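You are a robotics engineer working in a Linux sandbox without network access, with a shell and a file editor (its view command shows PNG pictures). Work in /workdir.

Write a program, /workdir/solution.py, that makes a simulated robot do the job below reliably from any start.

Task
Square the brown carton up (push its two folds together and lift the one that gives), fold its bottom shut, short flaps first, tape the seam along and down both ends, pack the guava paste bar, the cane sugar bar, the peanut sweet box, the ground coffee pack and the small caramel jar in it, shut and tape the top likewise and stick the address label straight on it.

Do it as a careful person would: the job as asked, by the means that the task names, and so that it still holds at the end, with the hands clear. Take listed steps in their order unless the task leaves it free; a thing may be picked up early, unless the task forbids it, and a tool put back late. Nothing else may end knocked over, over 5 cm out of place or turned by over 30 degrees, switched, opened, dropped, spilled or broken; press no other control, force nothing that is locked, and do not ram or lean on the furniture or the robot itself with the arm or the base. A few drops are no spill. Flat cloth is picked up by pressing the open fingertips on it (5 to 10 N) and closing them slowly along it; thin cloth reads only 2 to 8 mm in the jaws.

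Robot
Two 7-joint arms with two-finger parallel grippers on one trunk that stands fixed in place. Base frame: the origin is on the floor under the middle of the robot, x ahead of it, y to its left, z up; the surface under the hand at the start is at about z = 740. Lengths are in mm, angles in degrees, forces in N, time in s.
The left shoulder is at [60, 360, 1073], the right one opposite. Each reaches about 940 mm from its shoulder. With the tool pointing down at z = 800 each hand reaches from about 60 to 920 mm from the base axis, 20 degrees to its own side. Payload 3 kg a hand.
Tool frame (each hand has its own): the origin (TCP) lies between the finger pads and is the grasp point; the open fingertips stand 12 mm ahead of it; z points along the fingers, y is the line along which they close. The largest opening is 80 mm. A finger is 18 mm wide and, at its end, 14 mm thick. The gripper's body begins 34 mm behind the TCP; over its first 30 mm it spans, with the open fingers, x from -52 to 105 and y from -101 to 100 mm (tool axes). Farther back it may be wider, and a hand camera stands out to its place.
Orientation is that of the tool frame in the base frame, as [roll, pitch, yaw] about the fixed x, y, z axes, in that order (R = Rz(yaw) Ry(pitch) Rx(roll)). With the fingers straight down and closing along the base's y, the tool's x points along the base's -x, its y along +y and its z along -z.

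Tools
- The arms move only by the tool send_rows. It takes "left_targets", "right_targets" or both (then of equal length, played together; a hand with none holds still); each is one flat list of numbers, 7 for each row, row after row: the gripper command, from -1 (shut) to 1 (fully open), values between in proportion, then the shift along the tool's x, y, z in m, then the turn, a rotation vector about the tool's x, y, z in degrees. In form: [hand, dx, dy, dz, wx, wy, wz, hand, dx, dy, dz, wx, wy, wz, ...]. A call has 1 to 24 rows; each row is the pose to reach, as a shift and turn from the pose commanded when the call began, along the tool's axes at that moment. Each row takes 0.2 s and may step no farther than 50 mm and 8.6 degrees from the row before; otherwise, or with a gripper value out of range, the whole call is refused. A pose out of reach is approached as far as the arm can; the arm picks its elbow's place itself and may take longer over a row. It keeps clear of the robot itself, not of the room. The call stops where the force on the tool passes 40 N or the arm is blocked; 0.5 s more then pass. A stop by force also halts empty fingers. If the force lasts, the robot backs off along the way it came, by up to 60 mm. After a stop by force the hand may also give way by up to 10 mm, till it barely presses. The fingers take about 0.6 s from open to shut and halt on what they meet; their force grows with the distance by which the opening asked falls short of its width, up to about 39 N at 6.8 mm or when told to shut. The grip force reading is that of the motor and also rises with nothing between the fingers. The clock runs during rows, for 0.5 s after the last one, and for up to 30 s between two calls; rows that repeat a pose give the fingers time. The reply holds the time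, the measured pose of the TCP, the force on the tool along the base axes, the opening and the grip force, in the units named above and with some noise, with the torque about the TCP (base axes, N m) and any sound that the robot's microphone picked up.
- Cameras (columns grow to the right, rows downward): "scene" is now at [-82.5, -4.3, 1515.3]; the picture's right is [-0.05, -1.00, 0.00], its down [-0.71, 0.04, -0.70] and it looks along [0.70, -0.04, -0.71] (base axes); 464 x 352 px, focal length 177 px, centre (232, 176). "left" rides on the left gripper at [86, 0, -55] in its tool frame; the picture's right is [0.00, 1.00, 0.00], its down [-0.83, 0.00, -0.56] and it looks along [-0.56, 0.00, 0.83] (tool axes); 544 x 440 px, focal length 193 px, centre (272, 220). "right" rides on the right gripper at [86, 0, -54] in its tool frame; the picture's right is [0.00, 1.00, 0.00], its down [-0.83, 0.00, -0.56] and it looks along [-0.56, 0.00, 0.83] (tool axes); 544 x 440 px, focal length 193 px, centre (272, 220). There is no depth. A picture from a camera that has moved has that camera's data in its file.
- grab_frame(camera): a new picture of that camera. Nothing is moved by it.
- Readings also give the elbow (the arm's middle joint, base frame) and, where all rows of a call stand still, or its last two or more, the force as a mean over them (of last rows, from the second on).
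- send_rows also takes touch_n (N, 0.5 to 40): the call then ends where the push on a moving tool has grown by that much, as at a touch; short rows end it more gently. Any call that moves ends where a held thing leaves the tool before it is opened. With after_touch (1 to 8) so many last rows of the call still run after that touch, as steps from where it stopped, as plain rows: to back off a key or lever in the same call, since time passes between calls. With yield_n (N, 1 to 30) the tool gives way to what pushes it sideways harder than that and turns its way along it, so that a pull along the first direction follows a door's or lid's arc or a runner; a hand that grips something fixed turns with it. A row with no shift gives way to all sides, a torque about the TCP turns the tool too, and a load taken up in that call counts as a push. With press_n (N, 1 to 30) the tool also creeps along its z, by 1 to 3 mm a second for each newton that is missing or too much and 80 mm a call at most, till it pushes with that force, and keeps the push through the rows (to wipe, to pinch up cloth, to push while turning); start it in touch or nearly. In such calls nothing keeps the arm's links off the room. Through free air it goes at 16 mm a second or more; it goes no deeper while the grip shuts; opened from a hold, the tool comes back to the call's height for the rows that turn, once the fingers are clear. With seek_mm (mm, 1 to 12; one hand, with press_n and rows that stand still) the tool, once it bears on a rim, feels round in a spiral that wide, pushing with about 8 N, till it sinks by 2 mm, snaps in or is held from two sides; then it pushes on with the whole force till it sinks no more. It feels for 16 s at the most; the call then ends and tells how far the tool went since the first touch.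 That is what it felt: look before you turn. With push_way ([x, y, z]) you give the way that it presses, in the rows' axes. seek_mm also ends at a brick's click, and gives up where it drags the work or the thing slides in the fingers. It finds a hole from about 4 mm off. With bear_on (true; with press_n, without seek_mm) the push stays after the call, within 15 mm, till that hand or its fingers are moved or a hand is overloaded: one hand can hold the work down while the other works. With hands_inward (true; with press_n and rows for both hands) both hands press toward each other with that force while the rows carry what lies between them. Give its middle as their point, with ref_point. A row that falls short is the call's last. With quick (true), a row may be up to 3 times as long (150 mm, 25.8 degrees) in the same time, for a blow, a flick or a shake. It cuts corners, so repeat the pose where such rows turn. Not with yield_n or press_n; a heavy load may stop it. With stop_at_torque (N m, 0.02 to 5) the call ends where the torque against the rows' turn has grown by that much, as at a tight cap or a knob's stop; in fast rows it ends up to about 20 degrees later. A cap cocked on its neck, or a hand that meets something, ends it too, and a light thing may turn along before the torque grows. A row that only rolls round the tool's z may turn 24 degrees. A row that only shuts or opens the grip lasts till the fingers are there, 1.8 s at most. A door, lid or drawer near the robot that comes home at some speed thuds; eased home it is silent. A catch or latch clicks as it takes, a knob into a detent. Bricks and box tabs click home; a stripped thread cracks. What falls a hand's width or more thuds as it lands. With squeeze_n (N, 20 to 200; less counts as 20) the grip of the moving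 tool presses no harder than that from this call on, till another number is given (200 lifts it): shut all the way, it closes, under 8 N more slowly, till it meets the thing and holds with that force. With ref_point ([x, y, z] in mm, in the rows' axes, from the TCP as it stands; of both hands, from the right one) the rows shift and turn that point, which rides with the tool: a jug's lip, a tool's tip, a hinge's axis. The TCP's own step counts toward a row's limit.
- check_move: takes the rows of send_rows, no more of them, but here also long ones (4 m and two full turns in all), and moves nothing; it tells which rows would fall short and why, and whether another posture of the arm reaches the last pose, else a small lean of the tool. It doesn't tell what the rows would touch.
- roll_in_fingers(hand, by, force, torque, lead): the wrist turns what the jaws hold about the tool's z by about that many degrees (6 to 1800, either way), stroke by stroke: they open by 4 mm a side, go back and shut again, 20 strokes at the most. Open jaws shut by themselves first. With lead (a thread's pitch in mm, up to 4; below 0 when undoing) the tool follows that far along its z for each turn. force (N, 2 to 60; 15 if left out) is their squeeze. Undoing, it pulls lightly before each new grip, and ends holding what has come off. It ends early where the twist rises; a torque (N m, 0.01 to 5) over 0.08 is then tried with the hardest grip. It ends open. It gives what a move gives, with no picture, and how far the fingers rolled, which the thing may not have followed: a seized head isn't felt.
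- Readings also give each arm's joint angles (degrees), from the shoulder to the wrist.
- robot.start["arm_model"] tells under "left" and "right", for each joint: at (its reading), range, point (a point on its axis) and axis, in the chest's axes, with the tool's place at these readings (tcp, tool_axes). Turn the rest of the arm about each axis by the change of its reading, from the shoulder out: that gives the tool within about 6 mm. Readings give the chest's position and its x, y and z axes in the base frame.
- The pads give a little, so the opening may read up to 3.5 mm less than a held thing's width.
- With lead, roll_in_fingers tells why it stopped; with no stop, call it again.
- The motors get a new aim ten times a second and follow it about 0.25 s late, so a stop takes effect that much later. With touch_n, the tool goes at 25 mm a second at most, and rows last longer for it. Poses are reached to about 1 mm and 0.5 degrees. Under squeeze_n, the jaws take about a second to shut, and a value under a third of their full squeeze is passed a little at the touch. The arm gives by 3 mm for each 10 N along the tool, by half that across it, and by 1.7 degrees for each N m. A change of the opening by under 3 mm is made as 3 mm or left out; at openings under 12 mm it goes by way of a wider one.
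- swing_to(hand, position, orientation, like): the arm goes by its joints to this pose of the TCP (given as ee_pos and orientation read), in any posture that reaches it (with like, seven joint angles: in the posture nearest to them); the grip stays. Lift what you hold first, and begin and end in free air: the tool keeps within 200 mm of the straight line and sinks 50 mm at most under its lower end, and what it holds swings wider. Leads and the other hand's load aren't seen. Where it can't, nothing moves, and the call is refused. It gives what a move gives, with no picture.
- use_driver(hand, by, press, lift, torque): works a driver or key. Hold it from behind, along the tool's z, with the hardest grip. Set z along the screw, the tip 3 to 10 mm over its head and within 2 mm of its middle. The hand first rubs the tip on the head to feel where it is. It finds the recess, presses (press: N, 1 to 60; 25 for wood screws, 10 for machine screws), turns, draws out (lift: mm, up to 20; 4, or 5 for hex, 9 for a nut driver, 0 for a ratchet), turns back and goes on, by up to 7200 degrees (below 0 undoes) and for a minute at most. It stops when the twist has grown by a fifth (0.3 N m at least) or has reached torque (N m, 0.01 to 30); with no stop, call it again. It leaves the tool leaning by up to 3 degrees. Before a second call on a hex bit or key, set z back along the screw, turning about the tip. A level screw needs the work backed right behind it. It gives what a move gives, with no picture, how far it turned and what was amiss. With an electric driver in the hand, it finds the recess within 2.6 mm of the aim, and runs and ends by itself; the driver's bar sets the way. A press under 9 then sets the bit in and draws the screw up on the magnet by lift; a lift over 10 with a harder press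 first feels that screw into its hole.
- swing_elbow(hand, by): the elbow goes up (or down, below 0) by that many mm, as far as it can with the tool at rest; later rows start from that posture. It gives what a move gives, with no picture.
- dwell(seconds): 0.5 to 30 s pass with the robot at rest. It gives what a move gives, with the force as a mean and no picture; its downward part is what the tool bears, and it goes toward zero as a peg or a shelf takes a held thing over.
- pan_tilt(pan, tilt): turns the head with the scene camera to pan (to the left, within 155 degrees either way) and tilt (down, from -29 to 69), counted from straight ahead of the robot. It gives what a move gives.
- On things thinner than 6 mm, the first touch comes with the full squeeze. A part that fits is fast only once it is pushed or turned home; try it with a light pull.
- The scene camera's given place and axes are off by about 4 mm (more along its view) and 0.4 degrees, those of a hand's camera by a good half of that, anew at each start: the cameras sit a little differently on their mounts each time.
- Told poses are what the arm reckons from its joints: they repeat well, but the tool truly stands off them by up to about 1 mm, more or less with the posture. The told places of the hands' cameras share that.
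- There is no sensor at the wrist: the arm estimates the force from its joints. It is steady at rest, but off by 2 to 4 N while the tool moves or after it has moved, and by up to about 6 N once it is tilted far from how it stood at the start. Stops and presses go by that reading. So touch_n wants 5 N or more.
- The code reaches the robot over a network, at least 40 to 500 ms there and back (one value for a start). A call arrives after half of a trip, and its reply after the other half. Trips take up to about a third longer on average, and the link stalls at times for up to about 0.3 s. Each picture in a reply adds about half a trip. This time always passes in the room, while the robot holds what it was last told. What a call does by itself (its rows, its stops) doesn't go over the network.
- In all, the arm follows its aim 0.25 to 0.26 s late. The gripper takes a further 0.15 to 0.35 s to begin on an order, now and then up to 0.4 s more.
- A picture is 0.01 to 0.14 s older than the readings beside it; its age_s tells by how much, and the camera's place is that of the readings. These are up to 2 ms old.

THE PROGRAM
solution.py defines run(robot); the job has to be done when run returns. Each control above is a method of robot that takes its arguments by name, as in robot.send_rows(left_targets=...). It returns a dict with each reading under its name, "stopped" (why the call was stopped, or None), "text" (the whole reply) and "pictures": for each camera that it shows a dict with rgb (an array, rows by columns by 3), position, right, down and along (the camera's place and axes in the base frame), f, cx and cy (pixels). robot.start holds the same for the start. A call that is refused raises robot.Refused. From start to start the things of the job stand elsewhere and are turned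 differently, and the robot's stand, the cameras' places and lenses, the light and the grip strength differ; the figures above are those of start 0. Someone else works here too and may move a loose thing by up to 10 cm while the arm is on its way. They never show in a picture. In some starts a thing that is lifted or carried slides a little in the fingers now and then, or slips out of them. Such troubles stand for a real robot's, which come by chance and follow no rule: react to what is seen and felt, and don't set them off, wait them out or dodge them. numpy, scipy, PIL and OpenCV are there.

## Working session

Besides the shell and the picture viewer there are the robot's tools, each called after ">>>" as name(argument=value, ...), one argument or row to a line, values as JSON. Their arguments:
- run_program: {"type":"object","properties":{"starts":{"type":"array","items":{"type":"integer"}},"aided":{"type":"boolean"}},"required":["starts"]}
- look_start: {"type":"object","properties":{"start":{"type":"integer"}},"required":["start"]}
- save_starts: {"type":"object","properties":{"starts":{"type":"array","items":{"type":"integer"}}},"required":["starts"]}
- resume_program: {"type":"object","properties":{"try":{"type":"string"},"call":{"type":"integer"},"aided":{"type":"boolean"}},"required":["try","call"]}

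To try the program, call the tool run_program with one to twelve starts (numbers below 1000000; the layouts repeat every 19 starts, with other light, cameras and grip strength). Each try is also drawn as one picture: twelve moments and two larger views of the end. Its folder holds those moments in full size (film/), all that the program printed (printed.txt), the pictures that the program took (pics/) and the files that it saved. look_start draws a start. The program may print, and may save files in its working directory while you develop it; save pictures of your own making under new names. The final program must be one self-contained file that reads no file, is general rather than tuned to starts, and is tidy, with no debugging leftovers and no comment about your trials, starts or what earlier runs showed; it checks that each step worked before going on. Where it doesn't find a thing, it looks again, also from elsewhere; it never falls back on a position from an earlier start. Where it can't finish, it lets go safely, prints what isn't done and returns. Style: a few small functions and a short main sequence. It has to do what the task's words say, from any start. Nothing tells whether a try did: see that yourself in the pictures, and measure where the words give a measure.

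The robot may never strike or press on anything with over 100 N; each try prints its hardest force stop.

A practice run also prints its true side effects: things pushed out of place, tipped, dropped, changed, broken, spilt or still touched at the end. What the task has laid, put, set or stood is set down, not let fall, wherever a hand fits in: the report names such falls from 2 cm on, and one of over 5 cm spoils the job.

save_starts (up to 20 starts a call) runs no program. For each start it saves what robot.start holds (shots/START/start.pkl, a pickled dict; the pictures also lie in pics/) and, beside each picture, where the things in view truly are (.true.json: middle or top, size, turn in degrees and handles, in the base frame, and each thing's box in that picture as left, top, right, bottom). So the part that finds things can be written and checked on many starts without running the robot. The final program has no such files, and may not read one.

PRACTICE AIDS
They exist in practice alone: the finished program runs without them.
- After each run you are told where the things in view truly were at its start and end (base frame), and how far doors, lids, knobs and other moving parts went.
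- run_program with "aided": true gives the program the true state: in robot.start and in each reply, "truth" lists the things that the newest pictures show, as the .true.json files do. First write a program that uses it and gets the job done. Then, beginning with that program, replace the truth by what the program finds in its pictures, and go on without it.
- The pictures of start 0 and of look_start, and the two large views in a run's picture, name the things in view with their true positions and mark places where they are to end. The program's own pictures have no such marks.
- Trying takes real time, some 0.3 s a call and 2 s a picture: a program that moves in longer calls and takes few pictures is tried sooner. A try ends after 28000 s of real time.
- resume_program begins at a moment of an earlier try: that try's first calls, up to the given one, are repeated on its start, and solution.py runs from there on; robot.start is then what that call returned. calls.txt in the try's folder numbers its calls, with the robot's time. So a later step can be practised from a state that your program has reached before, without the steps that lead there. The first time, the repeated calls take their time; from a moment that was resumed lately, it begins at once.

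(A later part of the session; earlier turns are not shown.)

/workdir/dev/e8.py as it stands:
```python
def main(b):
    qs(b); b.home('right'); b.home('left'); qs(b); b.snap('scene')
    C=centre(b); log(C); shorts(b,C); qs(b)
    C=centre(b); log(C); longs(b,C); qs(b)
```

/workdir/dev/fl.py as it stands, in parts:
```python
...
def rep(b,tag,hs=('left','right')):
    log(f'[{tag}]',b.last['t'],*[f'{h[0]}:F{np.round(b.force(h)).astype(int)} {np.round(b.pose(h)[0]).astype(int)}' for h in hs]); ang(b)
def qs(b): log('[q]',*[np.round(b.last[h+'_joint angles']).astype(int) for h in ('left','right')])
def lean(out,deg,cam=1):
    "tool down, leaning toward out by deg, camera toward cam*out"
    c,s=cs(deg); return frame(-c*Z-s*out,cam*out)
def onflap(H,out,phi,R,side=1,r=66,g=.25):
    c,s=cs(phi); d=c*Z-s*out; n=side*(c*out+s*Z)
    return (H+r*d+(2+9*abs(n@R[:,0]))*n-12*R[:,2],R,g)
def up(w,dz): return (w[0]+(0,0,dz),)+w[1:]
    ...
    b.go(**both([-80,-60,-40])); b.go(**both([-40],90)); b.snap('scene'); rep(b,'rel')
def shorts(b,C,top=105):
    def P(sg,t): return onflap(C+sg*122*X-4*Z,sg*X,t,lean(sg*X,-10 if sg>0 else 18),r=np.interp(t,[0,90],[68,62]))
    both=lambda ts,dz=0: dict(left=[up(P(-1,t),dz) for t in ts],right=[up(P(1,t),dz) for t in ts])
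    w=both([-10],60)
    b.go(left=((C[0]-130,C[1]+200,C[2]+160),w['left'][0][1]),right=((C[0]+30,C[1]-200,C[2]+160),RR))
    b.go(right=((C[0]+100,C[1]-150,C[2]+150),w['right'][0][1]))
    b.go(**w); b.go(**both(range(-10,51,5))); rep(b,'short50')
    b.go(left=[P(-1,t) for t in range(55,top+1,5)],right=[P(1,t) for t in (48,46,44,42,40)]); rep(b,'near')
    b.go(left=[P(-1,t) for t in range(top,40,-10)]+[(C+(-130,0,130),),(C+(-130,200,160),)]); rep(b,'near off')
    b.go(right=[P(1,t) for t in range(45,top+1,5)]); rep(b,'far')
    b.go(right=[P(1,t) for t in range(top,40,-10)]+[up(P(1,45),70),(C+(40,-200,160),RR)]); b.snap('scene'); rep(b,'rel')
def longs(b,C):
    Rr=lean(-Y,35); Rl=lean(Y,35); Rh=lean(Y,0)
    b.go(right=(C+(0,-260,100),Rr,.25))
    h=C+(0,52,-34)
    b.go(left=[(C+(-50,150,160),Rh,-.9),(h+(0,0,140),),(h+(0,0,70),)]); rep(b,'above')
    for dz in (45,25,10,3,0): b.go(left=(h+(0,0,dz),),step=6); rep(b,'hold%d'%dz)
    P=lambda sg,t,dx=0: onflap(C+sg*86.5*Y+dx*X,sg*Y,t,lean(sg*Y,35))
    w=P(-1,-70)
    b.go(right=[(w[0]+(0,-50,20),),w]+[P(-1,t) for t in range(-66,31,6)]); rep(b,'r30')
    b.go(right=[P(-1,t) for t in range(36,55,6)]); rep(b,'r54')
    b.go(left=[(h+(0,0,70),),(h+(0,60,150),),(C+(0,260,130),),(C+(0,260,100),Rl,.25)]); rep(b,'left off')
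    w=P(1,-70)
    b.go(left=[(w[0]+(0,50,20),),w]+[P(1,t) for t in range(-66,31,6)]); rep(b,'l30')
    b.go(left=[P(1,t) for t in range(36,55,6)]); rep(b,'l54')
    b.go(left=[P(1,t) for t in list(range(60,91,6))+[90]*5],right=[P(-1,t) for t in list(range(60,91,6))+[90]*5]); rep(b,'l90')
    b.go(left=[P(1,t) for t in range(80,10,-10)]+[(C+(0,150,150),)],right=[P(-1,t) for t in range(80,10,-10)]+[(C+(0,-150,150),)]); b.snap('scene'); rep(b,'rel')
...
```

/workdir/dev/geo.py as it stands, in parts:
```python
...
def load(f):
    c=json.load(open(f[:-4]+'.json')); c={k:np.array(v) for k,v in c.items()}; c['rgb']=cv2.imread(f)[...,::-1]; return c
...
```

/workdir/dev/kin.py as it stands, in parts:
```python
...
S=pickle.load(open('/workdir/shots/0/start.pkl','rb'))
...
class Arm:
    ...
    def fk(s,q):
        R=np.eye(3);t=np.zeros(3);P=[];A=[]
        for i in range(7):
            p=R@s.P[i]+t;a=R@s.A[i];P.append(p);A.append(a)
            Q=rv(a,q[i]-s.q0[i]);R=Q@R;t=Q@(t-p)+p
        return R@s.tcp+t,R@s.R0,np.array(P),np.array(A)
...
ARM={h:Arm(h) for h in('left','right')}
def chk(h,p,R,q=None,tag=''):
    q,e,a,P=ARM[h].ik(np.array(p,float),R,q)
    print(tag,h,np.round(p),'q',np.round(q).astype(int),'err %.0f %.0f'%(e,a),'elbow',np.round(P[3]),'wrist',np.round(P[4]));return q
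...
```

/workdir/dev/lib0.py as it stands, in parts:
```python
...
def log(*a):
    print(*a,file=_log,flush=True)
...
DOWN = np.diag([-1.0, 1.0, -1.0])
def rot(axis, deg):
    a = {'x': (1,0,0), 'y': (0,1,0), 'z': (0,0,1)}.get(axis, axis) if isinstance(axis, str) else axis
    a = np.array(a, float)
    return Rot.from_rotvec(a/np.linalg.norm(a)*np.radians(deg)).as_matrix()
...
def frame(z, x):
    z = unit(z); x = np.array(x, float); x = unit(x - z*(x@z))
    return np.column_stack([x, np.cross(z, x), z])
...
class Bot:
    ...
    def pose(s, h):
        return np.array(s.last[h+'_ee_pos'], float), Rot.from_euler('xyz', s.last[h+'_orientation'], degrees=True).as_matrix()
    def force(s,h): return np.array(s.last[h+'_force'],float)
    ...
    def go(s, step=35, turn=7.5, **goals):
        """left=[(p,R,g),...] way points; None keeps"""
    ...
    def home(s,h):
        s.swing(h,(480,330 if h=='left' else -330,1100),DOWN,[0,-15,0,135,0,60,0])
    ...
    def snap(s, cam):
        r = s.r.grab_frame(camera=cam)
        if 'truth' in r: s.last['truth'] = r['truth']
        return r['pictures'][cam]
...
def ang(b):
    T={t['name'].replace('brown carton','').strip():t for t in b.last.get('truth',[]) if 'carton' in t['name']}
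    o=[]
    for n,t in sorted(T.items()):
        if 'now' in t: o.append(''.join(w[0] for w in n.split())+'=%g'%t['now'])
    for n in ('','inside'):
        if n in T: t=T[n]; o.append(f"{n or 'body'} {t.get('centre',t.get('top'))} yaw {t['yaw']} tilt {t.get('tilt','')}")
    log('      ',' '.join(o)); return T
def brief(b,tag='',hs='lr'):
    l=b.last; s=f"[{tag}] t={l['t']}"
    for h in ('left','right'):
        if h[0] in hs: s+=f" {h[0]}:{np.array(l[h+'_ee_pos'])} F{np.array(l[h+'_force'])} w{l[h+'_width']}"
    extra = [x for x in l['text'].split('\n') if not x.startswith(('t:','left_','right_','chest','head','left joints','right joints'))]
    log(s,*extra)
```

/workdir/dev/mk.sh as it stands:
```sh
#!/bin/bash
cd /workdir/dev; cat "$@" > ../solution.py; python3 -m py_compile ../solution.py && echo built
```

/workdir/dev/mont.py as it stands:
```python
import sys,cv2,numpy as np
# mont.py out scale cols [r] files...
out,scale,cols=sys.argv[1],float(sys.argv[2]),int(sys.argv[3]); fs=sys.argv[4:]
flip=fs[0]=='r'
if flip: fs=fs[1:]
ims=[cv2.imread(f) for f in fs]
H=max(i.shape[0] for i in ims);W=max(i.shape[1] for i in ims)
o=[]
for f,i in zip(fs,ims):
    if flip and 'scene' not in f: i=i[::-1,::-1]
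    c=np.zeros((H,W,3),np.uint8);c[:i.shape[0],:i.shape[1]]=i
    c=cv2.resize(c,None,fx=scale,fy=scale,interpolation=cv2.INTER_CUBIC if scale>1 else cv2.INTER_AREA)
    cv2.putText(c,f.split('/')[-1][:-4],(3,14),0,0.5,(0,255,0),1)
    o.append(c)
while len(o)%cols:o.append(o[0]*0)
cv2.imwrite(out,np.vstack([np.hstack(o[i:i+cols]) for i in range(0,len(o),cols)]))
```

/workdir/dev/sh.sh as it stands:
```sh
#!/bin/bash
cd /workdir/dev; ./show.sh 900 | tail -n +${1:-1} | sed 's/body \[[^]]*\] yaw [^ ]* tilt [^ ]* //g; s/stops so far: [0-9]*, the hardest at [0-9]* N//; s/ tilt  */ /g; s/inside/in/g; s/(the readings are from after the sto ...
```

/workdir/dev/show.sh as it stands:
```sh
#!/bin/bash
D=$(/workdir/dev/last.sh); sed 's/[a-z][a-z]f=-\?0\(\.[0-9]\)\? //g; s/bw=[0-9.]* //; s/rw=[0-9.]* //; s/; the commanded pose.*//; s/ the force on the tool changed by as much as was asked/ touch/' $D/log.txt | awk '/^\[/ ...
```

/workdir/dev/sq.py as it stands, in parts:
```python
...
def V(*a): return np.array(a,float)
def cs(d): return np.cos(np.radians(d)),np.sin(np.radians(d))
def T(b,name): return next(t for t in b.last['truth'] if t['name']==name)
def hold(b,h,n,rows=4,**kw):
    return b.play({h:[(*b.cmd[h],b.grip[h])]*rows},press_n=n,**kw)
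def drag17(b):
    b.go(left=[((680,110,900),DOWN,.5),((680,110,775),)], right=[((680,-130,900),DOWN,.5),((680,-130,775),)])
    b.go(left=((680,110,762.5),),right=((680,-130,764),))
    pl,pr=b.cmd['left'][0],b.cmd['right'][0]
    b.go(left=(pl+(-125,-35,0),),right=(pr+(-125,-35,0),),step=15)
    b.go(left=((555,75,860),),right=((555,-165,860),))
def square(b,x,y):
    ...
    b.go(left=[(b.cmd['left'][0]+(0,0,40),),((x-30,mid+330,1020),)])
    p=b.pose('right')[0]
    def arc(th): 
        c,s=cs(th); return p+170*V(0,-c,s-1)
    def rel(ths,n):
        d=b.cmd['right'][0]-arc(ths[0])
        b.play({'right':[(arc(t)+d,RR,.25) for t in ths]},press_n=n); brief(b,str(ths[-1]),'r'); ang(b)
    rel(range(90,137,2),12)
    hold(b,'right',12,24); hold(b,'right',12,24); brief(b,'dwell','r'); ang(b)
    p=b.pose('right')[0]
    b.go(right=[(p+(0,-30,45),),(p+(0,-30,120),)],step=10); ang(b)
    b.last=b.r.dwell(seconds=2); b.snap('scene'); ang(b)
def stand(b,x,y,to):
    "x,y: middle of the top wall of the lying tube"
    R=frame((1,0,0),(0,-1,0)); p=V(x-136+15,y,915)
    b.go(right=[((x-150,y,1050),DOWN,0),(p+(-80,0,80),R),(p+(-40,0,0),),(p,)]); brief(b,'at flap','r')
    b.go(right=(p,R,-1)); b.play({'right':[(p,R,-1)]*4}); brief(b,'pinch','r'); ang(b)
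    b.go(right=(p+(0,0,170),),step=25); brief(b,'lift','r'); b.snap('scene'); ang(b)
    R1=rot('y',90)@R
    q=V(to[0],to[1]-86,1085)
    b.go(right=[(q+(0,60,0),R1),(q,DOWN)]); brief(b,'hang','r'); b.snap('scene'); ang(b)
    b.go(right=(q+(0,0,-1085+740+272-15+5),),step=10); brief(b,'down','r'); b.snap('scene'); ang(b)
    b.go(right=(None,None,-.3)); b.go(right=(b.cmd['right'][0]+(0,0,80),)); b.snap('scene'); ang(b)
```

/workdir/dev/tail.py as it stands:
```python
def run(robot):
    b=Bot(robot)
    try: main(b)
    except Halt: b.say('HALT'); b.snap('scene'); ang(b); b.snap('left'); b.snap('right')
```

```bash
cd /workdir/runs/026_start17; tail -12 calls.txt | cut -c1-300; cat ../../dev/kin.py; python3 - <<'E'
import pickle
s=pickle.load(open('/workdir/shots/17/start.pkl','rb'))
for j in s['arm_model']['right']['joints'] if 'joints' in s['arm_model']['right'] else s['arm_model']['right']: print(j)
E
```

```text
38 98.8 s send_rows
39 99.1 s grab_frame
40 101.8 s swing_to
41 104.6 s swing_to
42 104.9 s grab_frame
43 108.3 s send_rows
44 111.7 s send_rows
45 113.8 s send_rows
46 116.6 s send_rows
47 116.8 s grab_frame
48 117.2 s grab_frame
49 117.6 s grab_frame
import numpy as np, pickle
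from scipy.spatial.transform import Rotation as Rot
from lib0 import *
S=pickle.load(open('/workdir/shots/0/start.pkl','rb'))
def rv(a,t):
    K=np.array([[0,-a[2],a[1]],[a[2],0,-a[0]],[-a[1],a[0],0]]); return np.eye(3)+np.sin(t)*K+(1-np.cos(t))*K@K
class Arm:
    def __init__(s,h):
        m=S['arm_model'][h]; c=np.array(S['chest position'])
        s.q0=np.radians(m['at']); s.P=np.array(m['point'])+c; s.A=np.array([unit(a) for a in m['axis']])
        s.tcp=np.array(m['tcp'])+c; s.R0=np.array(m['tool_axes']).T; s.rng=np.radians(m['range'])
        s.home=np.radians([0,10,0,110,0,60,0])
    def fk(s,q):
        R=np.eye(3);t=np.zeros(3);P=[];A=[]
        for i in range(7):
            p=R@s.P[i]+t;a=R@s.A[i];P.append(p);A.append(a)
            Q=rv(a,q[i]-s.q0[i]);R=Q@R;t=Q@(t-p)+p
        return R@s.tcp+t,R@s.R0,np.array(P),np.array(A)
    def ik(s,p,R,q=None,it=150):
        q=(s.home if q is None else np.radians(q)).copy()
        for k in range(it):
            x,Q,P,A=s.fk(q)
            e=np.r_[(p-x)/300,Rot.from_matrix(R@Q.T).as_rotvec()]
            if np.linalg.norm(e)<1e-3:break
            J=np.vstack([np.cross(A,x-P).T/300,A.T])
            n=np.linalg.norm(e)
            if n>.3:e=e*.3/n
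            free=np.ones(7)
            for _ in range(3):
                Jf=J*free
                d=Jf.T@np.linalg.solve(Jf@Jf.T+1e-3*np.eye(6),e)
                bad=((q+d<s.rng[:,0])|(q+d>s.rng[:,1]))&(free>0)
                if not bad.any():break
                free[bad]=0
            q=np.clip(q+d,s.rng[:,0],s.rng[:,1])
        x,Q,P,A=s.fk(q)
        return np.degrees(q),np.linalg.norm(p-x),np.degrees(Rot.from_matrix(R@Q.T).magnitude()),P
ARM={h:Arm(h) for h in('left','right')}
def chk(h,p,R,q=None,tag=''):
    q,e,a,P=ARM[h].ik(np.array(p,float),R,q)
    print(tag,h,np.round(p),'q',np.round(q).astype(int),'err %.0f %.0f'%(e,a),'elbow',np.round(P[3]),'wrist',np.round(P[4]));return q
if __name__=='__main__':
    print(ARM['right'].fk(np.radians([32, 43, -26, 92, 4, 52, 99]))[0])
    for y in(200,100,0,-100,-200):
        for x in (550,650,750):
            chk('right',(x,y,800),DOWN)
    for y in(150,0,-150):
        chk('right',(600,y,1000),rot('y',-90)@DOWN)
at
range
point
axis
slides
tcp
tool_axes
```

```bash
cd /workdir/dev; python3 - <<'E'
from kin import *
print(S['arm_model']['right']['range']); print(np.round(ARM['right'].P)); print(np.round(ARM['right'].A,2), ARM['right'].tcp)
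exec(open('sq.py').read()); exec(open('fl.py').read())
for d in (-10,-15,-20,-25):
  for p in ((783,-25,1048),(783,-25,988),(700,-25,935)):
    chk('right',p,lean(X,d),[11,52,33,54,-32,76,-144],str(d))
print(ARM['right'].fk(np.radians([11,52,33,54,-32,76,-144]))[0])
E
```

```text
[[-164.0, 164.0], [-99.0, 99.0], [-164.0, 164.0], [6.0, 174.0], [-164.0, 164.0], [-33.0, 179.0], [-209.0, 119.0]]
[[  60. -360. 1073.]
 [  60. -360. 1073.]
 [  86. -348. 1388.]
 [ 157. -306. 1380.]
 [ 459. -127. 1204.]
 [ 459. -127. 1204.]
 [ 535.  -82. 1096.]]
[[ 0.   0.   1. ]
 [-0.4  0.9  0. ]
 [ 0.1  0.   1. ]
 [-0.5  0.9  0. ]
 [ 0.7  0.4 -0.6]
 [-0.5  0.9 -0. ]
 [ 0.  -0.  -1. ]] [534.6 -82.4 996.5]
-10 right [ 783  -25 1048] q [   8   50   33   54  -31   73 -144] err 0 0 elbow [ 337. -273. 1222.] wrist [ 677.  -77. 1240.]
-10 right [783 -25 988] q [   7   52   33   61  -33   66 -142] err 0 0 elbow [ 343. -281. 1214.] wrist [ 679.  -80. 1180.]
-10 right [700 -25 935] q [   0   40   35   91  -35   51 -132] err 0 0 elbow [ 315. -312. 1272.] wrist [ 606.  -90. 1129.]
-15 right [ 783  -25 1048] q [   6   46   33   63  -33   65 -141] err 0 0 elbow [ 329. -285. 1243.] wrist [ 664.  -81. 1230.]
-15 right [783 -25 988] q [   6   48   32   68  -35   58 -138] err 0 0 elbow [ 337. -289. 1231.] wrist [ 666.  -83. 1171.]
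-15 right [700 -25 935] q [   1   38   33   95  -39   45 -128] err 0 0 elbow [ 308. -311. 1280.] wrist [ 594.  -94. 1121.]
-20 right [ 783  -25 1048] q [   5   43   32   70  -36   58 -137] err 0 0 elbow [ 320. -293. 1258.] wrist [ 651.  -85. 1220.]
-20 right [783 -25 988] q [   5   45   31   74  -39   51 -135] err 0 0 elbow [ 330. -294. 1244.] wrist [ 654.  -88. 1161.]
-20 right [700 -25 935] q [   2   36   31   98  -43   39 -123] err 0 0 elbow [ 301. -309. 1287.] wrist [ 584.  -99. 1113.]
-25 right [ 783  -25 1048] q [   5   40   31   76  -40   51 -134] err 0 0 elbow [ 313. -297. 1270.] wrist [ 640.  -89. 1210.]
-25 right [783 -25 988] q [   5   43   29   79  -43   45 -130] err 0 0 elbow [ 324. -295. 1254.] wrist [ 644.  -92. 1151.]
-25 right [700 -25 935] q [   4   34   27  100  -49   34 -117] err 0 0 elbow [ 295. -305. 1292.] wrist [ 576. -103. 1105.]
[ 762.6   -3.1 1020.6]
```

View /workdir/runs/026_start17/film/11.png

```text
The path /workdir/runs/026_start17/film/11.png does not exist. Please provide a valid path.
```

```bash
cd /workdir/runs/026_start17; ls film pics; cat printed.txt | head; grep -n stopped log.txt | cut -c1-600
```

```text
film:
00_99s.png
01_99s.png
02_99s.png
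03_105s.png
04_105s.png
05_105s.png
06_105s.png
07_112s.png
08_112s.png
09_117s.png
10_117s.png
11_118s.png

pics:
057_scene.json
057_scene.png
061_scene.json
061_scene.png
067_scene.json
067_scene.png
068_left.json
068_left.png
069_right.json
069_right.png
4:!! ['stopped in row 2 (right hand): the force on the tool passed its limit at 40 N (the readings are from after the stop); the commanded pose is now the measured one'] {'left': array([ 492.7,  -25.8, 1048.2]), 'right': array([ 765.9,   -6.4, 1022.4])}
5:[HALT] t=116.6 stop=stopped in row 2 (right hand): the force on the tool passed its limit at 40 N (the readings are from after the stop); the commanded pose is now the measured one
8:     ['stops so far: 1, the hardest at 40 N', 'stopped in row 2 (right hand): the force on the tool passed its limit at 40 N (the readings are from after the stop); the commanded pose is now the measured one']
```

```bash
cd /workdir/runs/026_start17; python3 ../../dev/mont.py /tmp/m.png 1.3 2 film/08_112s.png film/10_117s.png pics/068_left.png pics/069_right.png; python3 -c "
import cv2;print(cv2.imread('film/08_112s.png').shape)"
```

```text
(400, 640, 3)
```

View /tmp/m.png

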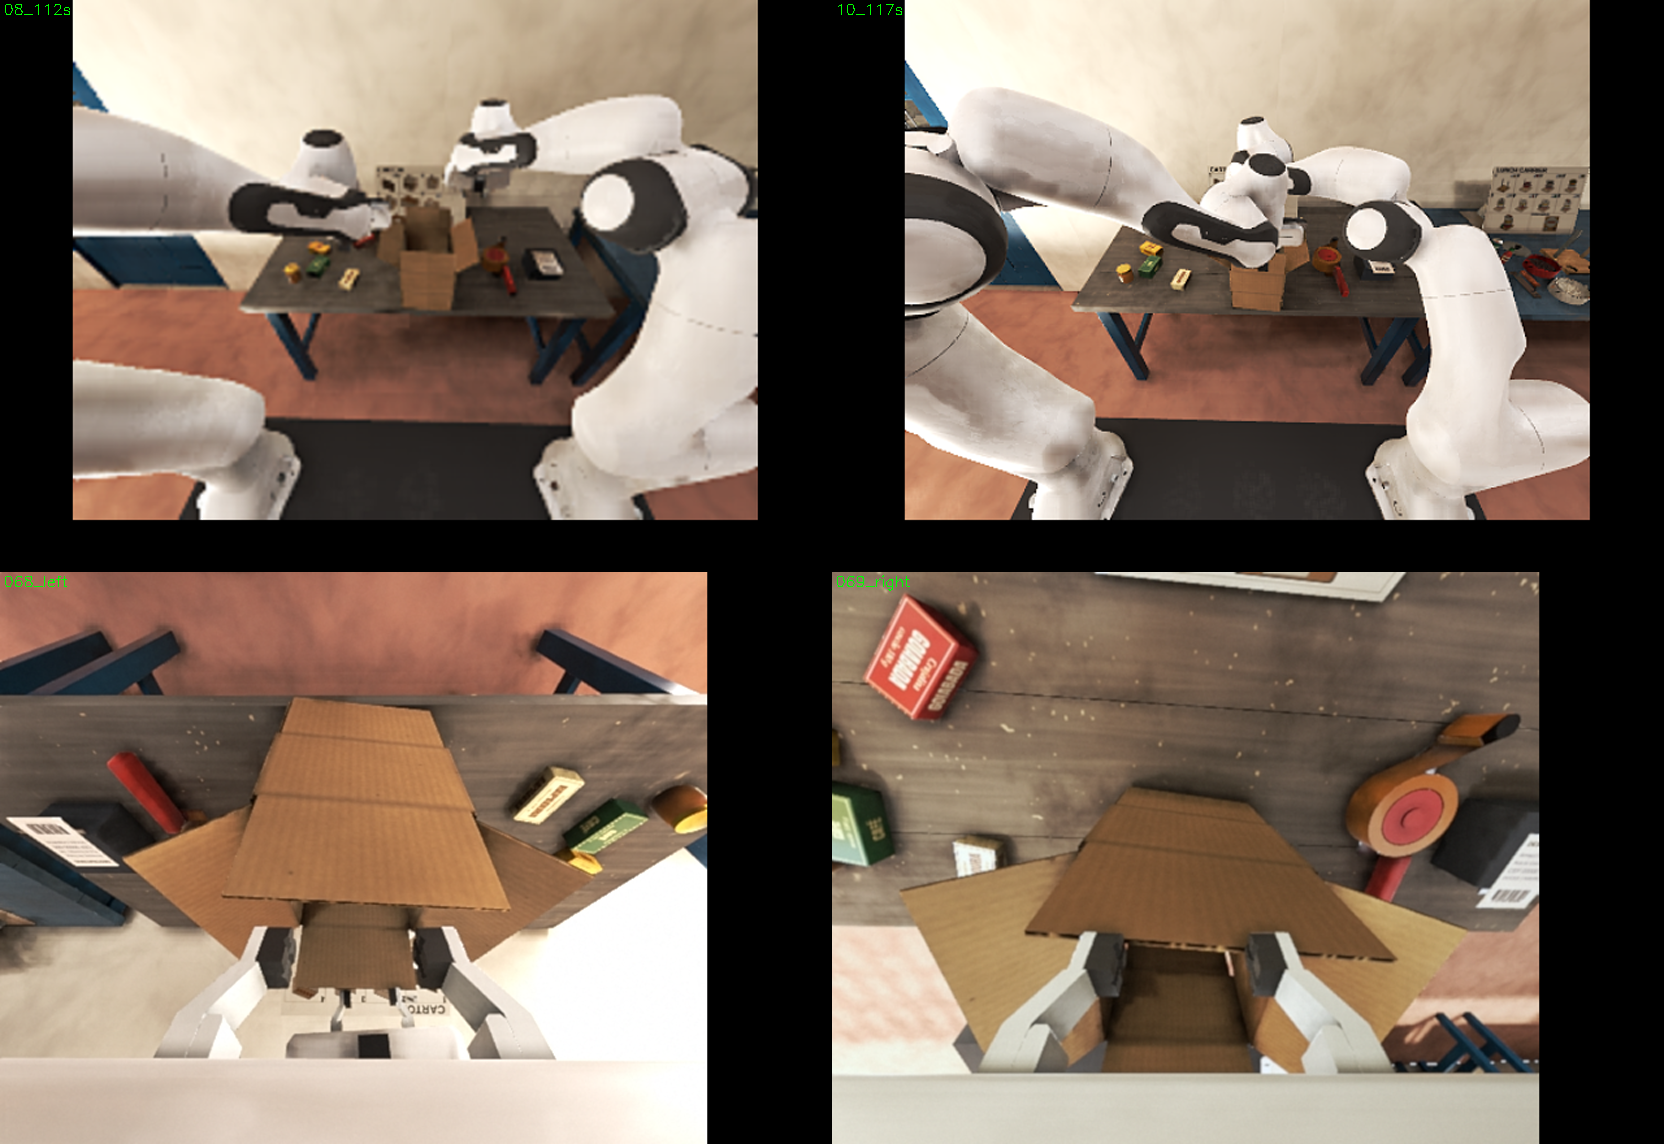

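```bash
cd /workdir/dev
python3 - <<'E'
s=open('fl.py').read()
i=s.index('def shorts'); j=s.index('def longs')
new='''def shorts(b,C,top=105):
    def P(sg,t):
        R=lean(-sg*Y,20); c,s=cs(t); d=c*Z-s*sg*X; n=c*sg*X+s*Z
        return (C+sg*122*X-4*Z-sg*45*Y+np.interp(t,[0,90],[68,58])*d+(4+14*c)*n-12*R[:,2],R,-.9)
    both=lambda ts,dz=0: dict(left=[up(P(-1,t),dz) for t in ts],right=[up(P(1,t),dz) for t in ts])
    w=both([-10],60)
    b.go(left=(C+(-100,200,160),)+w['left'][0][1:],right=(C+(60,-200,160),)+w['right'][0][1:])
    b.go(**w); qs(b); b.go(**both(range(-10,51,5))); rep(b,'short50'); qs(b)
    b.go(**both(range(55,top+1,5))); rep(b,'short'); qs(b)
    b.go(**both(range(top,40,-10))); b.go(left=[up(P(-1,45),60),(C+(0,150,150),)],right=[up(P(1,45),60),(C+(0,-200,150),)]); b.snap('scene'); rep(b,'rel')
'''
s=s[:i]+new+s[j:]
s=s.replace("b.go(left=[(C+(-50,150,160),Rh,-.9),(h+(0,0,140),),","b.go(left=[(h+(0,0,140),Rh,-.9),")
open('fl.py','w').write(s)
E
./mk.sh lib0.py sq.py fl.py e8.py tail.py
```

```text
built
```

>>> resume_program(
  try="runs/024_start17",
  call=39,
  aided=true,
)

```text
start 17: the program ran to its end; ended at 118 s after 10 calls; force stops 1, the hardest at 48 N; side effects: sweets carton left bottom is still touched; sweets carton back bottom is still touched; sweets carton right bottom is still touched; sweets carton front bottom is still touched; picture: runs/027_start17/film.png
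truly, at the start (base frame, mm): guava paste bar middle [888.0, 256.0, 756.0], turned 135.0 degrees; brown carton inside top [665.0, 75.0, 828.0], turned -90.0 degrees; cane sugar bar middle [648.0, 271.0, 754.0], turned -12.0 degrees; peanut sweet box middle [821.0, 438.0, 757.0], turned -116.0 degrees; ground coffee pack middle [712.0, 410.0, 759.0], turned -14.0 degrees; small caramel jar middle [658.0, 490.0, 770.0], turned -168.0 degrees; address label middle [695.0, -485.0, 815.0], turned -90.0 degrees; brown carton back wall middle [710.0, -95.0, 752.0], turned to 178.0 degrees (shut 90.0, open 0.0); brown carton back bottom flap middle [616.0, -95.0, 752.0], turned to 0.0 degrees (shut 90.0, open 0.0); brown carton back top flap middle [804.0, -95.0, 752.0], turned to 0.0 degrees (shut 90.0, open 0.0); brown carton left bottom flap middle [620.0, 110.0, 749.0], turned to 0.0 degrees (shut 90.0, open 0.0); red tape gun middle [724.0, -316.0, 769.0], turned 2.0 degrees; brown carton front bottom flap middle [616.0, 75.0, 742.0], turned to 0.0 degrees (shut 90.0, open 0.0); brown carton left wall middle [710.0, 110.0, 749.0], turned to 2.0 degrees (shut 90.0, open 0.0); brown carton front top flap middle [804.0, 75.0, 742.0], turned to 0.0 degrees (shut 90.0, open 0.0)
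truly, at the end (base frame, mm): brown carton middle [688.0, 51.0, 876.0], turned 166.0 degrees; guava paste bar middle [888.0, 256.0, 756.0], turned 135.0 degrees; brown carton inside top [666.0, -33.0, 921.0], turned 166.0 degrees; cane sugar bar middle [648.0, 271.0, 754.0], turned -12.0 degrees; peanut sweet box middle [821.0, 438.0, 757.0], turned -116.0 degrees; ground coffee pack middle [712.0, 410.0, 759.0], turned -14.0 degrees; small caramel jar middle [658.0, 490.0, 770.0], turned -168.0 degrees; address label middle [695.0, -485.0, 815.0], turned -90.0 degrees; brown carton right bottom flap middle [563.0, -14.0, 939.0], turned to 68.9 degrees (shut 90.0, open 0.0); brown carton left bottom flap middle [728.0, -36.0, 938.0], turned to 69.6 degrees (shut 90.0, open 0.0); brown carton right wall middle [527.0, 6.0, 876.0], turned to 74.8 degrees (shut 90.0, open 0.0); brown carton left wall middle [763.0, -56.0, 876.0], turned to 74.8 degrees (shut 90.0, open 0.0); brown carton back bottom flap middle [594.0, -134.0, 953.0], turned to -52.8 degrees (shut 90.0, open 0.0); brown carton front bottom flap middle [696.0, 84.0, 953.0], turned to -52.8 degrees (shut 90.0, open 0.0); brown carton back wall middle [603.0, -101.0, 876.0], turned to 105.2 degrees (shut 90.0, open 0.0); brown carton right top flap middle [528.0, 6.0, 786.0], turned to -0.0 degrees (shut 90.0, open 0.0)
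truly, parts that move: brown carton back wall turns from 90 (shut) to 0 (open) degrees: 178 at the start, 94.5 to 178 on the way, 105.2 at the end; brown carton back bottom flap turns from 90 (shut) to 0 (open) degrees: 0 at the start, -52.8 to 0 on the way, -52.8 at the end; brown carton back top flap turns from 90 (shut) to 0 (open) degrees: 0 at the start, 0 to 0.3 on the way, 0.3 at the end; brown carton left bottom flap turns from 90 (shut) to 0 (open) degrees: 0 at the start, 0 to 69.6 on the way, 69.6 at the end; brown carton front bottom flap turns from 90 (shut) to 0 (open) degrees: 0 at the start, -52.9 to 0 on the way, -52.8 at the end; brown carton left wall turns from 90 (shut) to 0 (open) degrees: 2 at the start, 2 to 85.5 on the way, 74.8 at the end; brown carton front top flap turns from 90 (shut) to 0 (open) degrees: 0 at the start, 0 to 0.2 on the way, 0.2 at the end; brown carton right bottom flap turns from 90 (shut) to 0 (open) degrees: 0.1 at the start, 0.1 to 68.9 on the way, 68.9 at the end
```

```bash
cd /workdir/dev; ./sh.sh 3 300
```

```text
[640. -25. 927.]
[q] [ 32 -4 2 129 23 46 -71] [ 16 45 1 56 19 74 -77]
[short50] 114.2 l:F[-4 0 7] [558 24 987] r:F[3 2 4] [723 -73 988] | bbf=-51.4 fbf=-51.8 lbf=35.4 lw=69 rbf=35.3 in [669.0, -36.0, 921.0] yaw 170.0 
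[q] [ 30 10 2 121 26 40 -78] [ 19 32 1 88 23 55 -82]
!! ['stopped in row 11 (left hand): the force on the tool passed its limit at 48 N 
[HALT] t=117.0 stop=stopped in row 11 (left hand): the force on the tool passed its limit at 48 N 
 l [582.0, 25.7, 956.8] [177.4, 20.0, 90.0] F [-2.2, 3.7, 7.7] T [0.17, -0.01, 0.07] w 4.3 0.0 q [29, 16, 2, 120, 27, 35, -80] err [0. 0. 0.]
 r [707.8, -74.3, 957.3] [-179.5, 19.9, -89.7] F [1.4, 0.4, 9.1] T [-0.32, 0.11, 0.04] w 3.8 0.1 q [19, 31, 2, 94, 23, 50, -84] err [0. 0. 0.]
 ['', 'stopped in row 11 (left hand): the force on the tool passed its limit at 48 N | bbf=-52.8 fbf=-52.8 lbf=69.5 lw=74.8 rbf=68.9 in [666.0, -33.0, 921.0] yaw 166.0 
```

```bash
cd /workdir/dev
python3 - <<'E'
s=open('fl.py').read()
i=s.index('def shorts'); j=s.index('def longs')
new='''def shorts(b,C,top=105):
    def P(sg,t): return onflap(C+sg*122*X-4*Z-sg*np.interp(t,[50,80],[25,0])*Y,sg*X,t,lean(sg*X,-10 if sg>0 else 15),r=np.interp(t,[0,90],[68,62]))
    both=lambda ts,dz=0: dict(left=[up(P(-1,t),dz) for t in ts],right=[up(P(1,t),dz) for t in ts])
    w=both([-10],60)
    b.go(left=((C[0]-100,C[1]+200,C[2]+160),w['left'][0][1]),right=((C[0]+30,C[1]-200,C[2]+160),RR))
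    b.go(right=((C[0]+60,C[1]-150,C[2]+150),w['right'][0][1]))
    b.go(**w); qs(b); b.go(**both([-10])); qs(b); b.go(**both(range(-10,46,5))); rep(b,'short45'); qs(b)
    b.go(left=[P(-1,t) for t in range(50,76,5)],right=[P(1,t) for t in (42,38,34,30,25,20)]); rep(b,'near'); qs(b)
    b.go(right=[up(P(1,20),60),(C+(100,-170,150),)])
    b.go(left=[P(-1,t) for t in range(80,top+1,5)]); rep(b,'near')
    b.go(left=[P(-1,t) for t in range(top,40,-10)]+[(C+(-130,0,130),),(C+(-130,200,160),)]); rep(b,'near off')
    b.go(right=[up(P(1,10),60)]+[P(1,t) for t in range(10,top+1,5)]); rep(b,'far')
    b.go(right=[P(1,t) for t in range(top,40,-10)]+[up(P(1,45),70),(C+(40,-200,160),RR)]); b.snap('scene'); rep(b,'rel')
'''
s=s[:i]+new+s[j:]
s=s.replace("b.go(left=[(h+(0,0,140),Rh,-.9),","b.go(left=[(C+(-50,150,160),Rh,-.9),(h+(0,0,140),),")
open('fl.py','w').write(s)
E
./mk.sh lib0.py sq.py fl.py e8.py tail.py
```

```text
built
```

>>> resume_program(
  try="runs/024_start17",
  call=39,
  aided=true,
)

```text
start 17: the program ran to its end; ended at 122 s after 12 calls; force stops 0; side effects: sweets carton left bottom is still touched; sweets carton right bottom is still touched; picture: runs/028_start17/film.png
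truly, at the start (base frame, mm): guava paste bar middle [888.0, 256.0, 756.0], turned 135.0 degrees; brown carton inside top [665.0, 75.0, 828.0], turned -90.0 degrees; cane sugar bar middle [648.0, 271.0, 754.0], turned -12.0 degrees; peanut sweet box middle [821.0, 438.0, 757.0], turned -116.0 degrees; ground coffee pack middle [712.0, 410.0, 759.0], turned -14.0 degrees; small caramel jar middle [658.0, 490.0, 770.0], turned -168.0 degrees; address label middle [695.0, -485.0, 815.0], turned -90.0 degrees; brown carton back wall middle [710.0, -95.0, 752.0], turned to 178.0 degrees (shut 90.0, open 0.0); brown carton back bottom flap middle [616.0, -95.0, 752.0], turned to 0.0 degrees (shut 90.0, open 0.0); brown carton back top flap middle [804.0, -95.0, 752.0], turned to 0.0 degrees (shut 90.0, open 0.0); brown carton left bottom flap middle [620.0, 110.0, 749.0], turned to 0.0 degrees (shut 90.0, open 0.0); red tape gun middle [724.0, -316.0, 769.0], turned 2.0 degrees; brown carton front bottom flap middle [616.0, 75.0, 742.0], turned to 0.0 degrees (shut 90.0, open 0.0); brown carton left wall middle [710.0, 110.0, 749.0], turned to 2.0 degrees (shut 90.0, open 0.0); brown carton front top flap middle [804.0, 75.0, 742.0], turned to 0.0 degrees (shut 90.0, open 0.0)
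truly, at the end (base frame, mm): brown carton middle [641.0, 61.0, 876.0], turned -180.0 degrees; guava paste bar middle [888.0, 256.0, 756.0], turned 135.0 degrees; cane sugar bar middle [648.0, 271.0, 754.0], turned -12.0 degrees; peanut sweet box middle [821.0, 438.0, 757.0], turned -116.0 degrees; ground coffee pack middle [712.0, 410.0, 759.0], turned -14.0 degrees; small caramel jar middle [658.0, 490.0, 770.0], turned -168.0 degrees; address label middle [695.0, -485.0, 815.0], turned -90.0 degrees; brown carton right bottom flap middle [551.0, -27.0, 951.0], turned to 49.6 degrees (shut 90.0, open 0.0); brown carton left bottom flap middle [735.0, -25.0, 957.0], turned to 38.9 degrees (shut 90.0, open 0.0); brown carton right wall middle [518.0, -26.0, 876.0], turned to 88.9 degrees (shut 90.0, open 0.0); brown carton left wall middle [762.0, -25.0, 876.0], turned to 88.9 degrees (shut 90.0, open 0.0); brown carton front bottom flap middle [641.0, 95.0, 954.0], turned to -51.8 degrees (shut 90.0, open 0.0); brown carton back bottom flap middle [639.0, -146.0, 954.0], turned to -51.4 degrees (shut 90.0, open 0.0); brown carton back wall middle [639.0, -113.0, 876.0], turned to 91.1 degrees (shut 90.0, open 0.0); brown carton right top flap middle [518.0, -26.0, 787.0], turned to -0.0 degrees (shut 90.0, open 0.0); brown carton left top flap middle [762.0, -25.0, 787.0], turned to -0.0 degrees (shut 90.0, open 0.0)
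truly, parts that move: brown carton back wall turns from 90 (shut) to 0 (open) degrees: 178 at the start, 90.6 to 178 on the way, 91.1 at the end; brown carton back bottom flap turns from 90 (shut) to 0 (open) degrees: 0 at the start, -51.5 to 0 on the way, -51.4 at the end; brown carton back top flap turns from 90 (shut) to 0 (open) degrees: 0 at the start, 0 to 0.3 on the way, 0.3 at the end; brown carton left bottom flap turns from 90 (shut) to 0 (open) degrees: 0 at the start, 0 to 43.6 on the way, 38.9 at the end; brown carton front bottom flap turns from 90 (shut) to 0 (open) degrees: 0 at the start, -51.9 to 0 on the way, -51.8 at the end; brown carton left wall turns from 90 (shut) to 0 (open) degrees: 2 at the start, 2 to 89.4 on the way, 88.9 at the end; brown carton front top flap turns from 90 (shut) to 0 (open) degrees: 0 at the start, 0 to 0.2 on the way, 0.2 at the end; brown carton right bottom flap turns from 90 (shut) to 0 (open) degrees: 0.1 at the start, 0.1 to 49.6 on the way, 49.6 at the end
```

```bash
cd /workdir/dev; ./sh.sh 3 300
```

```text
[640. -25. 927.]
[q] [ 13 -2 28 126 -13 45 50] [ 16 43 13 59 -14 70 -151]
[q] [ 13 3 28 129 -19 38 55] [ 16 44 13 67 -15 61 -150]
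[short45] 119.5 l:F[-5 2 4] [556 0 986] r:F[1 2 2] [721 -50 989] | bbf=-51.4 fbf=-51.8 lbf=43.6 lw=89.4 rbf=44.2 in [641.0, -24.0, 921.0] yaw 180.0 
[q] [ 13 13 25 120 -23 38 53] [ -21 56 70 84 -62 70 -125]
!! ['left hand OOR: row 2 (row 2: the arm would meet the other arm; short by 6.0 mm and 0.0 degrees)'] {'left': array([561. , -2.2, 981.1]), 'right': array([727.9, -50.2, 990.7])}
[HALT] t=120.7 stop=None
 l [561.0, -2.2, 981.1] [-179.6, 14.9, 179.9] F [-3.1, 3.8, 4.1] T [-0.2, -0.13, -0.03] w 50.0 0.1 q [13, 14, 25, 119, -24, 38, 54] err [0. 0. 0.]
 r [727.9, -50.2, 990.7] [179.9, -9.9, 0.3] F [2.4, 0.6, 1.7] T [0.04, -0.18, -0.04] w 50.2 0.1 q [-20, 57, 69, 82, -61, 71, -126] err [0. 0. 0.]
 ['left hand OOR: row 2 (row 2: the arm would meet the other arm; short by 6.0 mm and 0.0 degrees)'] | bbf=-51.4 fbf=-51.8 lbf=38.9 lw=88.9 rbf=49.6 in [642.0, -26.0, 921.0] yaw -180.0 
```

```bash
cd /workdir/dev
python3 - <<'E'
s=open('sq.py').read()
s=s.replace("    hold(b,'right',12,24); hold(b,'right',12,24); brief(b,'dwell','r'); ang(b)\n","")
s=s.replace("def stand(b,x,y,to):","def stand(b,x,y,to,yaw=0):")
s=s.replace("q=V(to[0],to[1]-86,1085)","q=V(to[0],to[1],1085)+rot('z',yaw)@V(0,-86,0)")
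s=s.replace("(q,DOWN)])","(q,rot('z',yaw)@DOWN)])")
open('sq.py','w').write(s)
E
cat > fl.py <<'E'
X,Y,Z=np.eye(3)
def rep(b,tag,hs=('left','right')):
    log(f'[{tag}]',b.last['t'],*[f'{h[0]}:F{np.round(b.force(h)).astype(int)} {np.round(b.pose(h)[0]).astype(int)}' for h in hs]); ang(b)
def qs(b): log('[q]',*[np.round(b.last[h+'_joint angles']).astype(int) for h in ('left','right')])
def lean(out,deg,cam=1):
    "tool down, leaning toward out by deg, camera toward cam*out"
    c,s=cs(deg); return frame(-c*Z-s*out,cam*out)
def onflap(H,out,phi,R,side=1,r=66,g=.25):
    c,s=cs(phi); d=c*Z-s*out; n=side*(c*out+s*Z)
    return (H+r*d+(2+9*abs(n@R[:,0]))*n-12*R[:,2],R,g)
def up(w,dz): return (w[0]+(0,0,dz),)+w[1:]
class Box:
    def __init__(s,c,yaw): s.c=V(*c); s.yaw=yaw; s.R=rot('z',yaw); s.u,s.w=s.R[:,0],s.R[:,1]
    def __call__(s,*p): return s.c+s.R@V(*p)
def splay(b,B):
    P=lambda sg,t: onflap(B(0,sg*86.5,0),sg*B.w,t,lean(sg*B.w,0),-1)
    both=lambda ts,dz=0: dict(left=[up(P(1,t),dz) for t in ts],right=[up(P(-1,t),dz) for t in ts])
    w=both([12],70)
    b.go(left=(B(0,200,170),)+w['left'][0][1:],right=(B(0,-200,170),)+w['right'][0][1:])
    b.go(**w); b.go(**both([12]+list(range(8,-101,-6)))); rep(b,'splay')
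    b.go(**both([-80,-60,-40])); b.go(**both([-40],90)); b.snap('scene'); rep(b,'rel')
def shorts(b,B,top=105):
    def P(sg,t): return onflap(B(sg*122,0,-4),sg*B.u,t,lean(sg*B.u,np.interp(t,[0,60],[0,15]) if sg>0 else 15),r=np.interp(t,[0,90],[68,58]))
    both=lambda ts,dz=0: dict(left=[up(P(-1,t),dz) for t in ts],right=[up(P(1,t),dz) for t in ts])
    w=both([-10],60)
    b.go(left=(B(-120,150,160),w['left'][0][1]),right=(B(120,-150,160),w['right'][0][1]))
    b.go(**w); qs(b); b.go(**both([-10])); b.go(**both(range(-10,61,5))); rep(b,'short60'); qs(b)
    b.go(**both(range(65,top+1,5))); rep(b,'short'); qs(b)
    b.go(**both(range(top,40,-10))); b.go(left=[up(P(-1,45),60),(B(-120,100,150),)],right=[up(P(1,45),60),(B(120,-150,150),)]); b.snap('scene'); rep(b,'rel')
def longs(b,B):
    Rr=lean(-B.w,35); Rl=lean(B.w,35); Rh=lean(B.w,0)
    b.go(right=(B(0,-260,120),Rr,.25),left=(B(-50,100,160),Rh,-.9))
    h=B(0,52,-34)
    b.go(left=[(h+(0,0,140),),(h+(0,0,70),)]); rep(b,'above')
    for dz in (45,25,10,3,0): b.go(left=(h+(0,0,dz),),step=6); rep(b,'hold%d'%dz)
    P=lambda sg,t: onflap(B(0,sg*86.5,0),sg*B.w,t,lean(sg*B.w,35))
    w=P(-1,-70)
    b.go(right=[(w[0]-50*B.w+20*Z,),w]+[P(-1,t) for t in range(-66,31,6)]); rep(b,'r30')
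    b.go(right=[P(-1,t) for t in range(36,55,6)]); rep(b,'r54')
    b.go(left=[(h+(0,0,70),),(B(0,110,120),),(B(0,240,110),Rl,.25)]); rep(b,'left off')
    w=P(1,-70)
    b.go(left=[(w[0]+40*B.w+20*Z,),w]+[P(1,t) for t in range(-66,31,6)]); rep(b,'l30')
    b.go(left=[P(1,t) for t in range(36,55,6)]); rep(b,'l54')
    b.go(left=[P(1,t) for t in list(range(60,91,6))+[90]*5],right=[P(-1,t) for t in list(range(60,91,6))+[90]*5]); rep(b,'l90')
    b.go(left=[P(1,t) for t in range(80,10,-10)]+[(B(0,150,150),)],right=[P(-1,t) for t in range(80,10,-10)]+[(B(0,-150,150),)]); b.snap('scene'); rep(b,'rel')
def centre(b):
    t=T(b,'brown carton inside'); a=V(*T(b,'brown carton back wall')['centre']); c=V(*t['top']); yaw=(t['yaw']+90)%180-90
    u=rot('z',yaw)[:,0]; c=c+u*((a-c)@u)/2; c[2]=a[2]+51; log(c,yaw)
    return Box(c,yaw)
E
cat > e7.py <<'E'
def main(b):
    drag17(b)
    square(b,586,-45)
    c=T(b,'brown carton back wall')['centre']
    stand(b,c[0],c[1],(645,-25),-35)
    b.home('right'); b.home('left'); b.snap('scene')
    splay(b,centre(b)); shorts(b,centre(b)); longs(b,centre(b))
E
./mk.sh lib0.py sq.py fl.py e7.py tail.py
```

```text
built
```

>>> run_program(
  starts=[17],
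  aided=true,
)

```text
start 17: the program ran to its end; ended at 143 s after 64 calls; force stops 1, the hardest at 40 N; side effects: sweets carton back bottom is still touched; sweets carton front bottom is still touched; picture: runs/029_start17/film.png
truly, at the start (base frame, mm): guava paste bar middle [888.0, 256.0, 756.0], turned 135.0 degrees; brown carton inside top [665.0, 75.0, 828.0], turned -90.0 degrees; cane sugar bar middle [648.0, 271.0, 754.0], turned -12.0 degrees; peanut sweet box middle [821.0, 438.0, 757.0], turned -116.0 degrees; ground coffee pack middle [712.0, 410.0, 759.0], turned -14.0 degrees; small caramel jar middle [658.0, 490.0, 770.0], turned -168.0 degrees; address label middle [695.0, -485.0, 815.0], turned -90.0 degrees; brown carton back wall middle [710.0, -95.0, 752.0], turned to 178.0 degrees (shut 90.0, open 0.0); brown carton back bottom flap middle [616.0, -95.0, 752.0], turned to 0.0 degrees (shut 90.0, open 0.0); brown carton back top flap middle [804.0, -95.0, 752.0], turned to 0.0 degrees (shut 90.0, open 0.0); brown carton left bottom flap middle [620.0, 110.0, 749.0], turned to 0.0 degrees (shut 90.0, open 0.0); red tape gun middle [724.0, -316.0, 769.0], turned 2.0 degrees; brown carton front bottom flap middle [616.0, 75.0, 742.0], turned to 0.0 degrees (shut 90.0, open 0.0); brown carton left wall middle [710.0, 110.0, 749.0], turned to 2.0 degrees (shut 90.0, open 0.0); brown carton front top flap middle [804.0, 75.0, 742.0], turned to 0.0 degrees (shut 90.0, open 0.0)
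truly, at the end (base frame, mm): brown carton middle [719.0, 73.0, 874.0], turned 147.0 degrees; guava paste bar middle [888.0, 256.0, 756.0], turned 135.0 degrees; cane sugar bar middle [648.0, 271.0, 754.0], turned -12.0 degrees; peanut sweet box middle [821.0, 438.0, 757.0], turned -116.0 degrees; ground coffee pack middle [712.0, 410.0, 759.0], turned -14.0 degrees; small caramel jar middle [658.0, 490.0, 770.0], turned -168.0 degrees; address label middle [695.0, -485.0, 815.0], turned -90.0 degrees; brown carton back bottom flap middle [631.0, -61.0, 983.0], turned to 3.9 degrees (shut 90.0, open 0.0); brown carton front bottom flap middle [742.0, 109.0, 944.0], turned to -56.4 degrees (shut 90.0, open 0.0); brown carton back wall middle [624.0, -71.0, 890.0], turned to 90.2 degrees (shut 90.0, open 0.0); brown carton left bottom flap middle [749.0, -41.0, 955.0], turned to 52.8 degrees (shut 90.0, open 0.0); brown carton right bottom flap middle [603.0, 53.0, 952.0], turned to 56.5 degrees (shut 90.0, open 0.0); brown carton left wall middle [774.0, -66.0, 882.0], turned to 89.8 degrees (shut 90.0, open 0.0); brown carton back top flap middle [620.0, -78.0, 797.0], turned to 0.9 degrees (shut 90.0, open 0.0); brown carton right wall middle [569.0, 67.0, 882.0], turned to 89.8 degrees (shut 90.0, open 0.0); brown carton front top flap middle [722.0, 79.0, 782.0], turned to -20.4 degrees (shut 90.0, open 0.0)
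truly, parts that move: brown carton back wall turns from 90 (shut) to 0 (open) degrees: 178 at the start, 45 to 178 on the way, 90.2 at the end; brown carton back bottom flap turns from 90 (shut) to 0 (open) degrees: 0 at the start, -97.4 to 46.3 on the way, 3.9 at the end; brown carton back top flap turns from 90 (shut) to 0 (open) degrees: 0 at the start, 0 to 0.9 on the way, 0.9 at the end; brown carton left bottom flap turns from 90 (shut) to 0 (open) degrees: 0 at the start, 0 to 103.4 on the way, 52.8 at the end; brown carton front bottom flap turns from 90 (shut) to 0 (open) degrees: 0 at the start, -97.5 to 0.1 on the way, -56.4 at the end; brown carton left wall turns from 90 (shut) to 0 (open) degrees: 2 at the start, 2 to 135 on the way, 89.8 at the end; brown carton front top flap turns from 90 (shut) to 0 (open) degrees: 0 at the start, -20.4 to 7.8 on the way, -20.4 at the end; brown carton left top flap turns from 90 (shut) to 0 (open) degrees: 0 at the start, 0 to 0 on the way, 0 at the end
```

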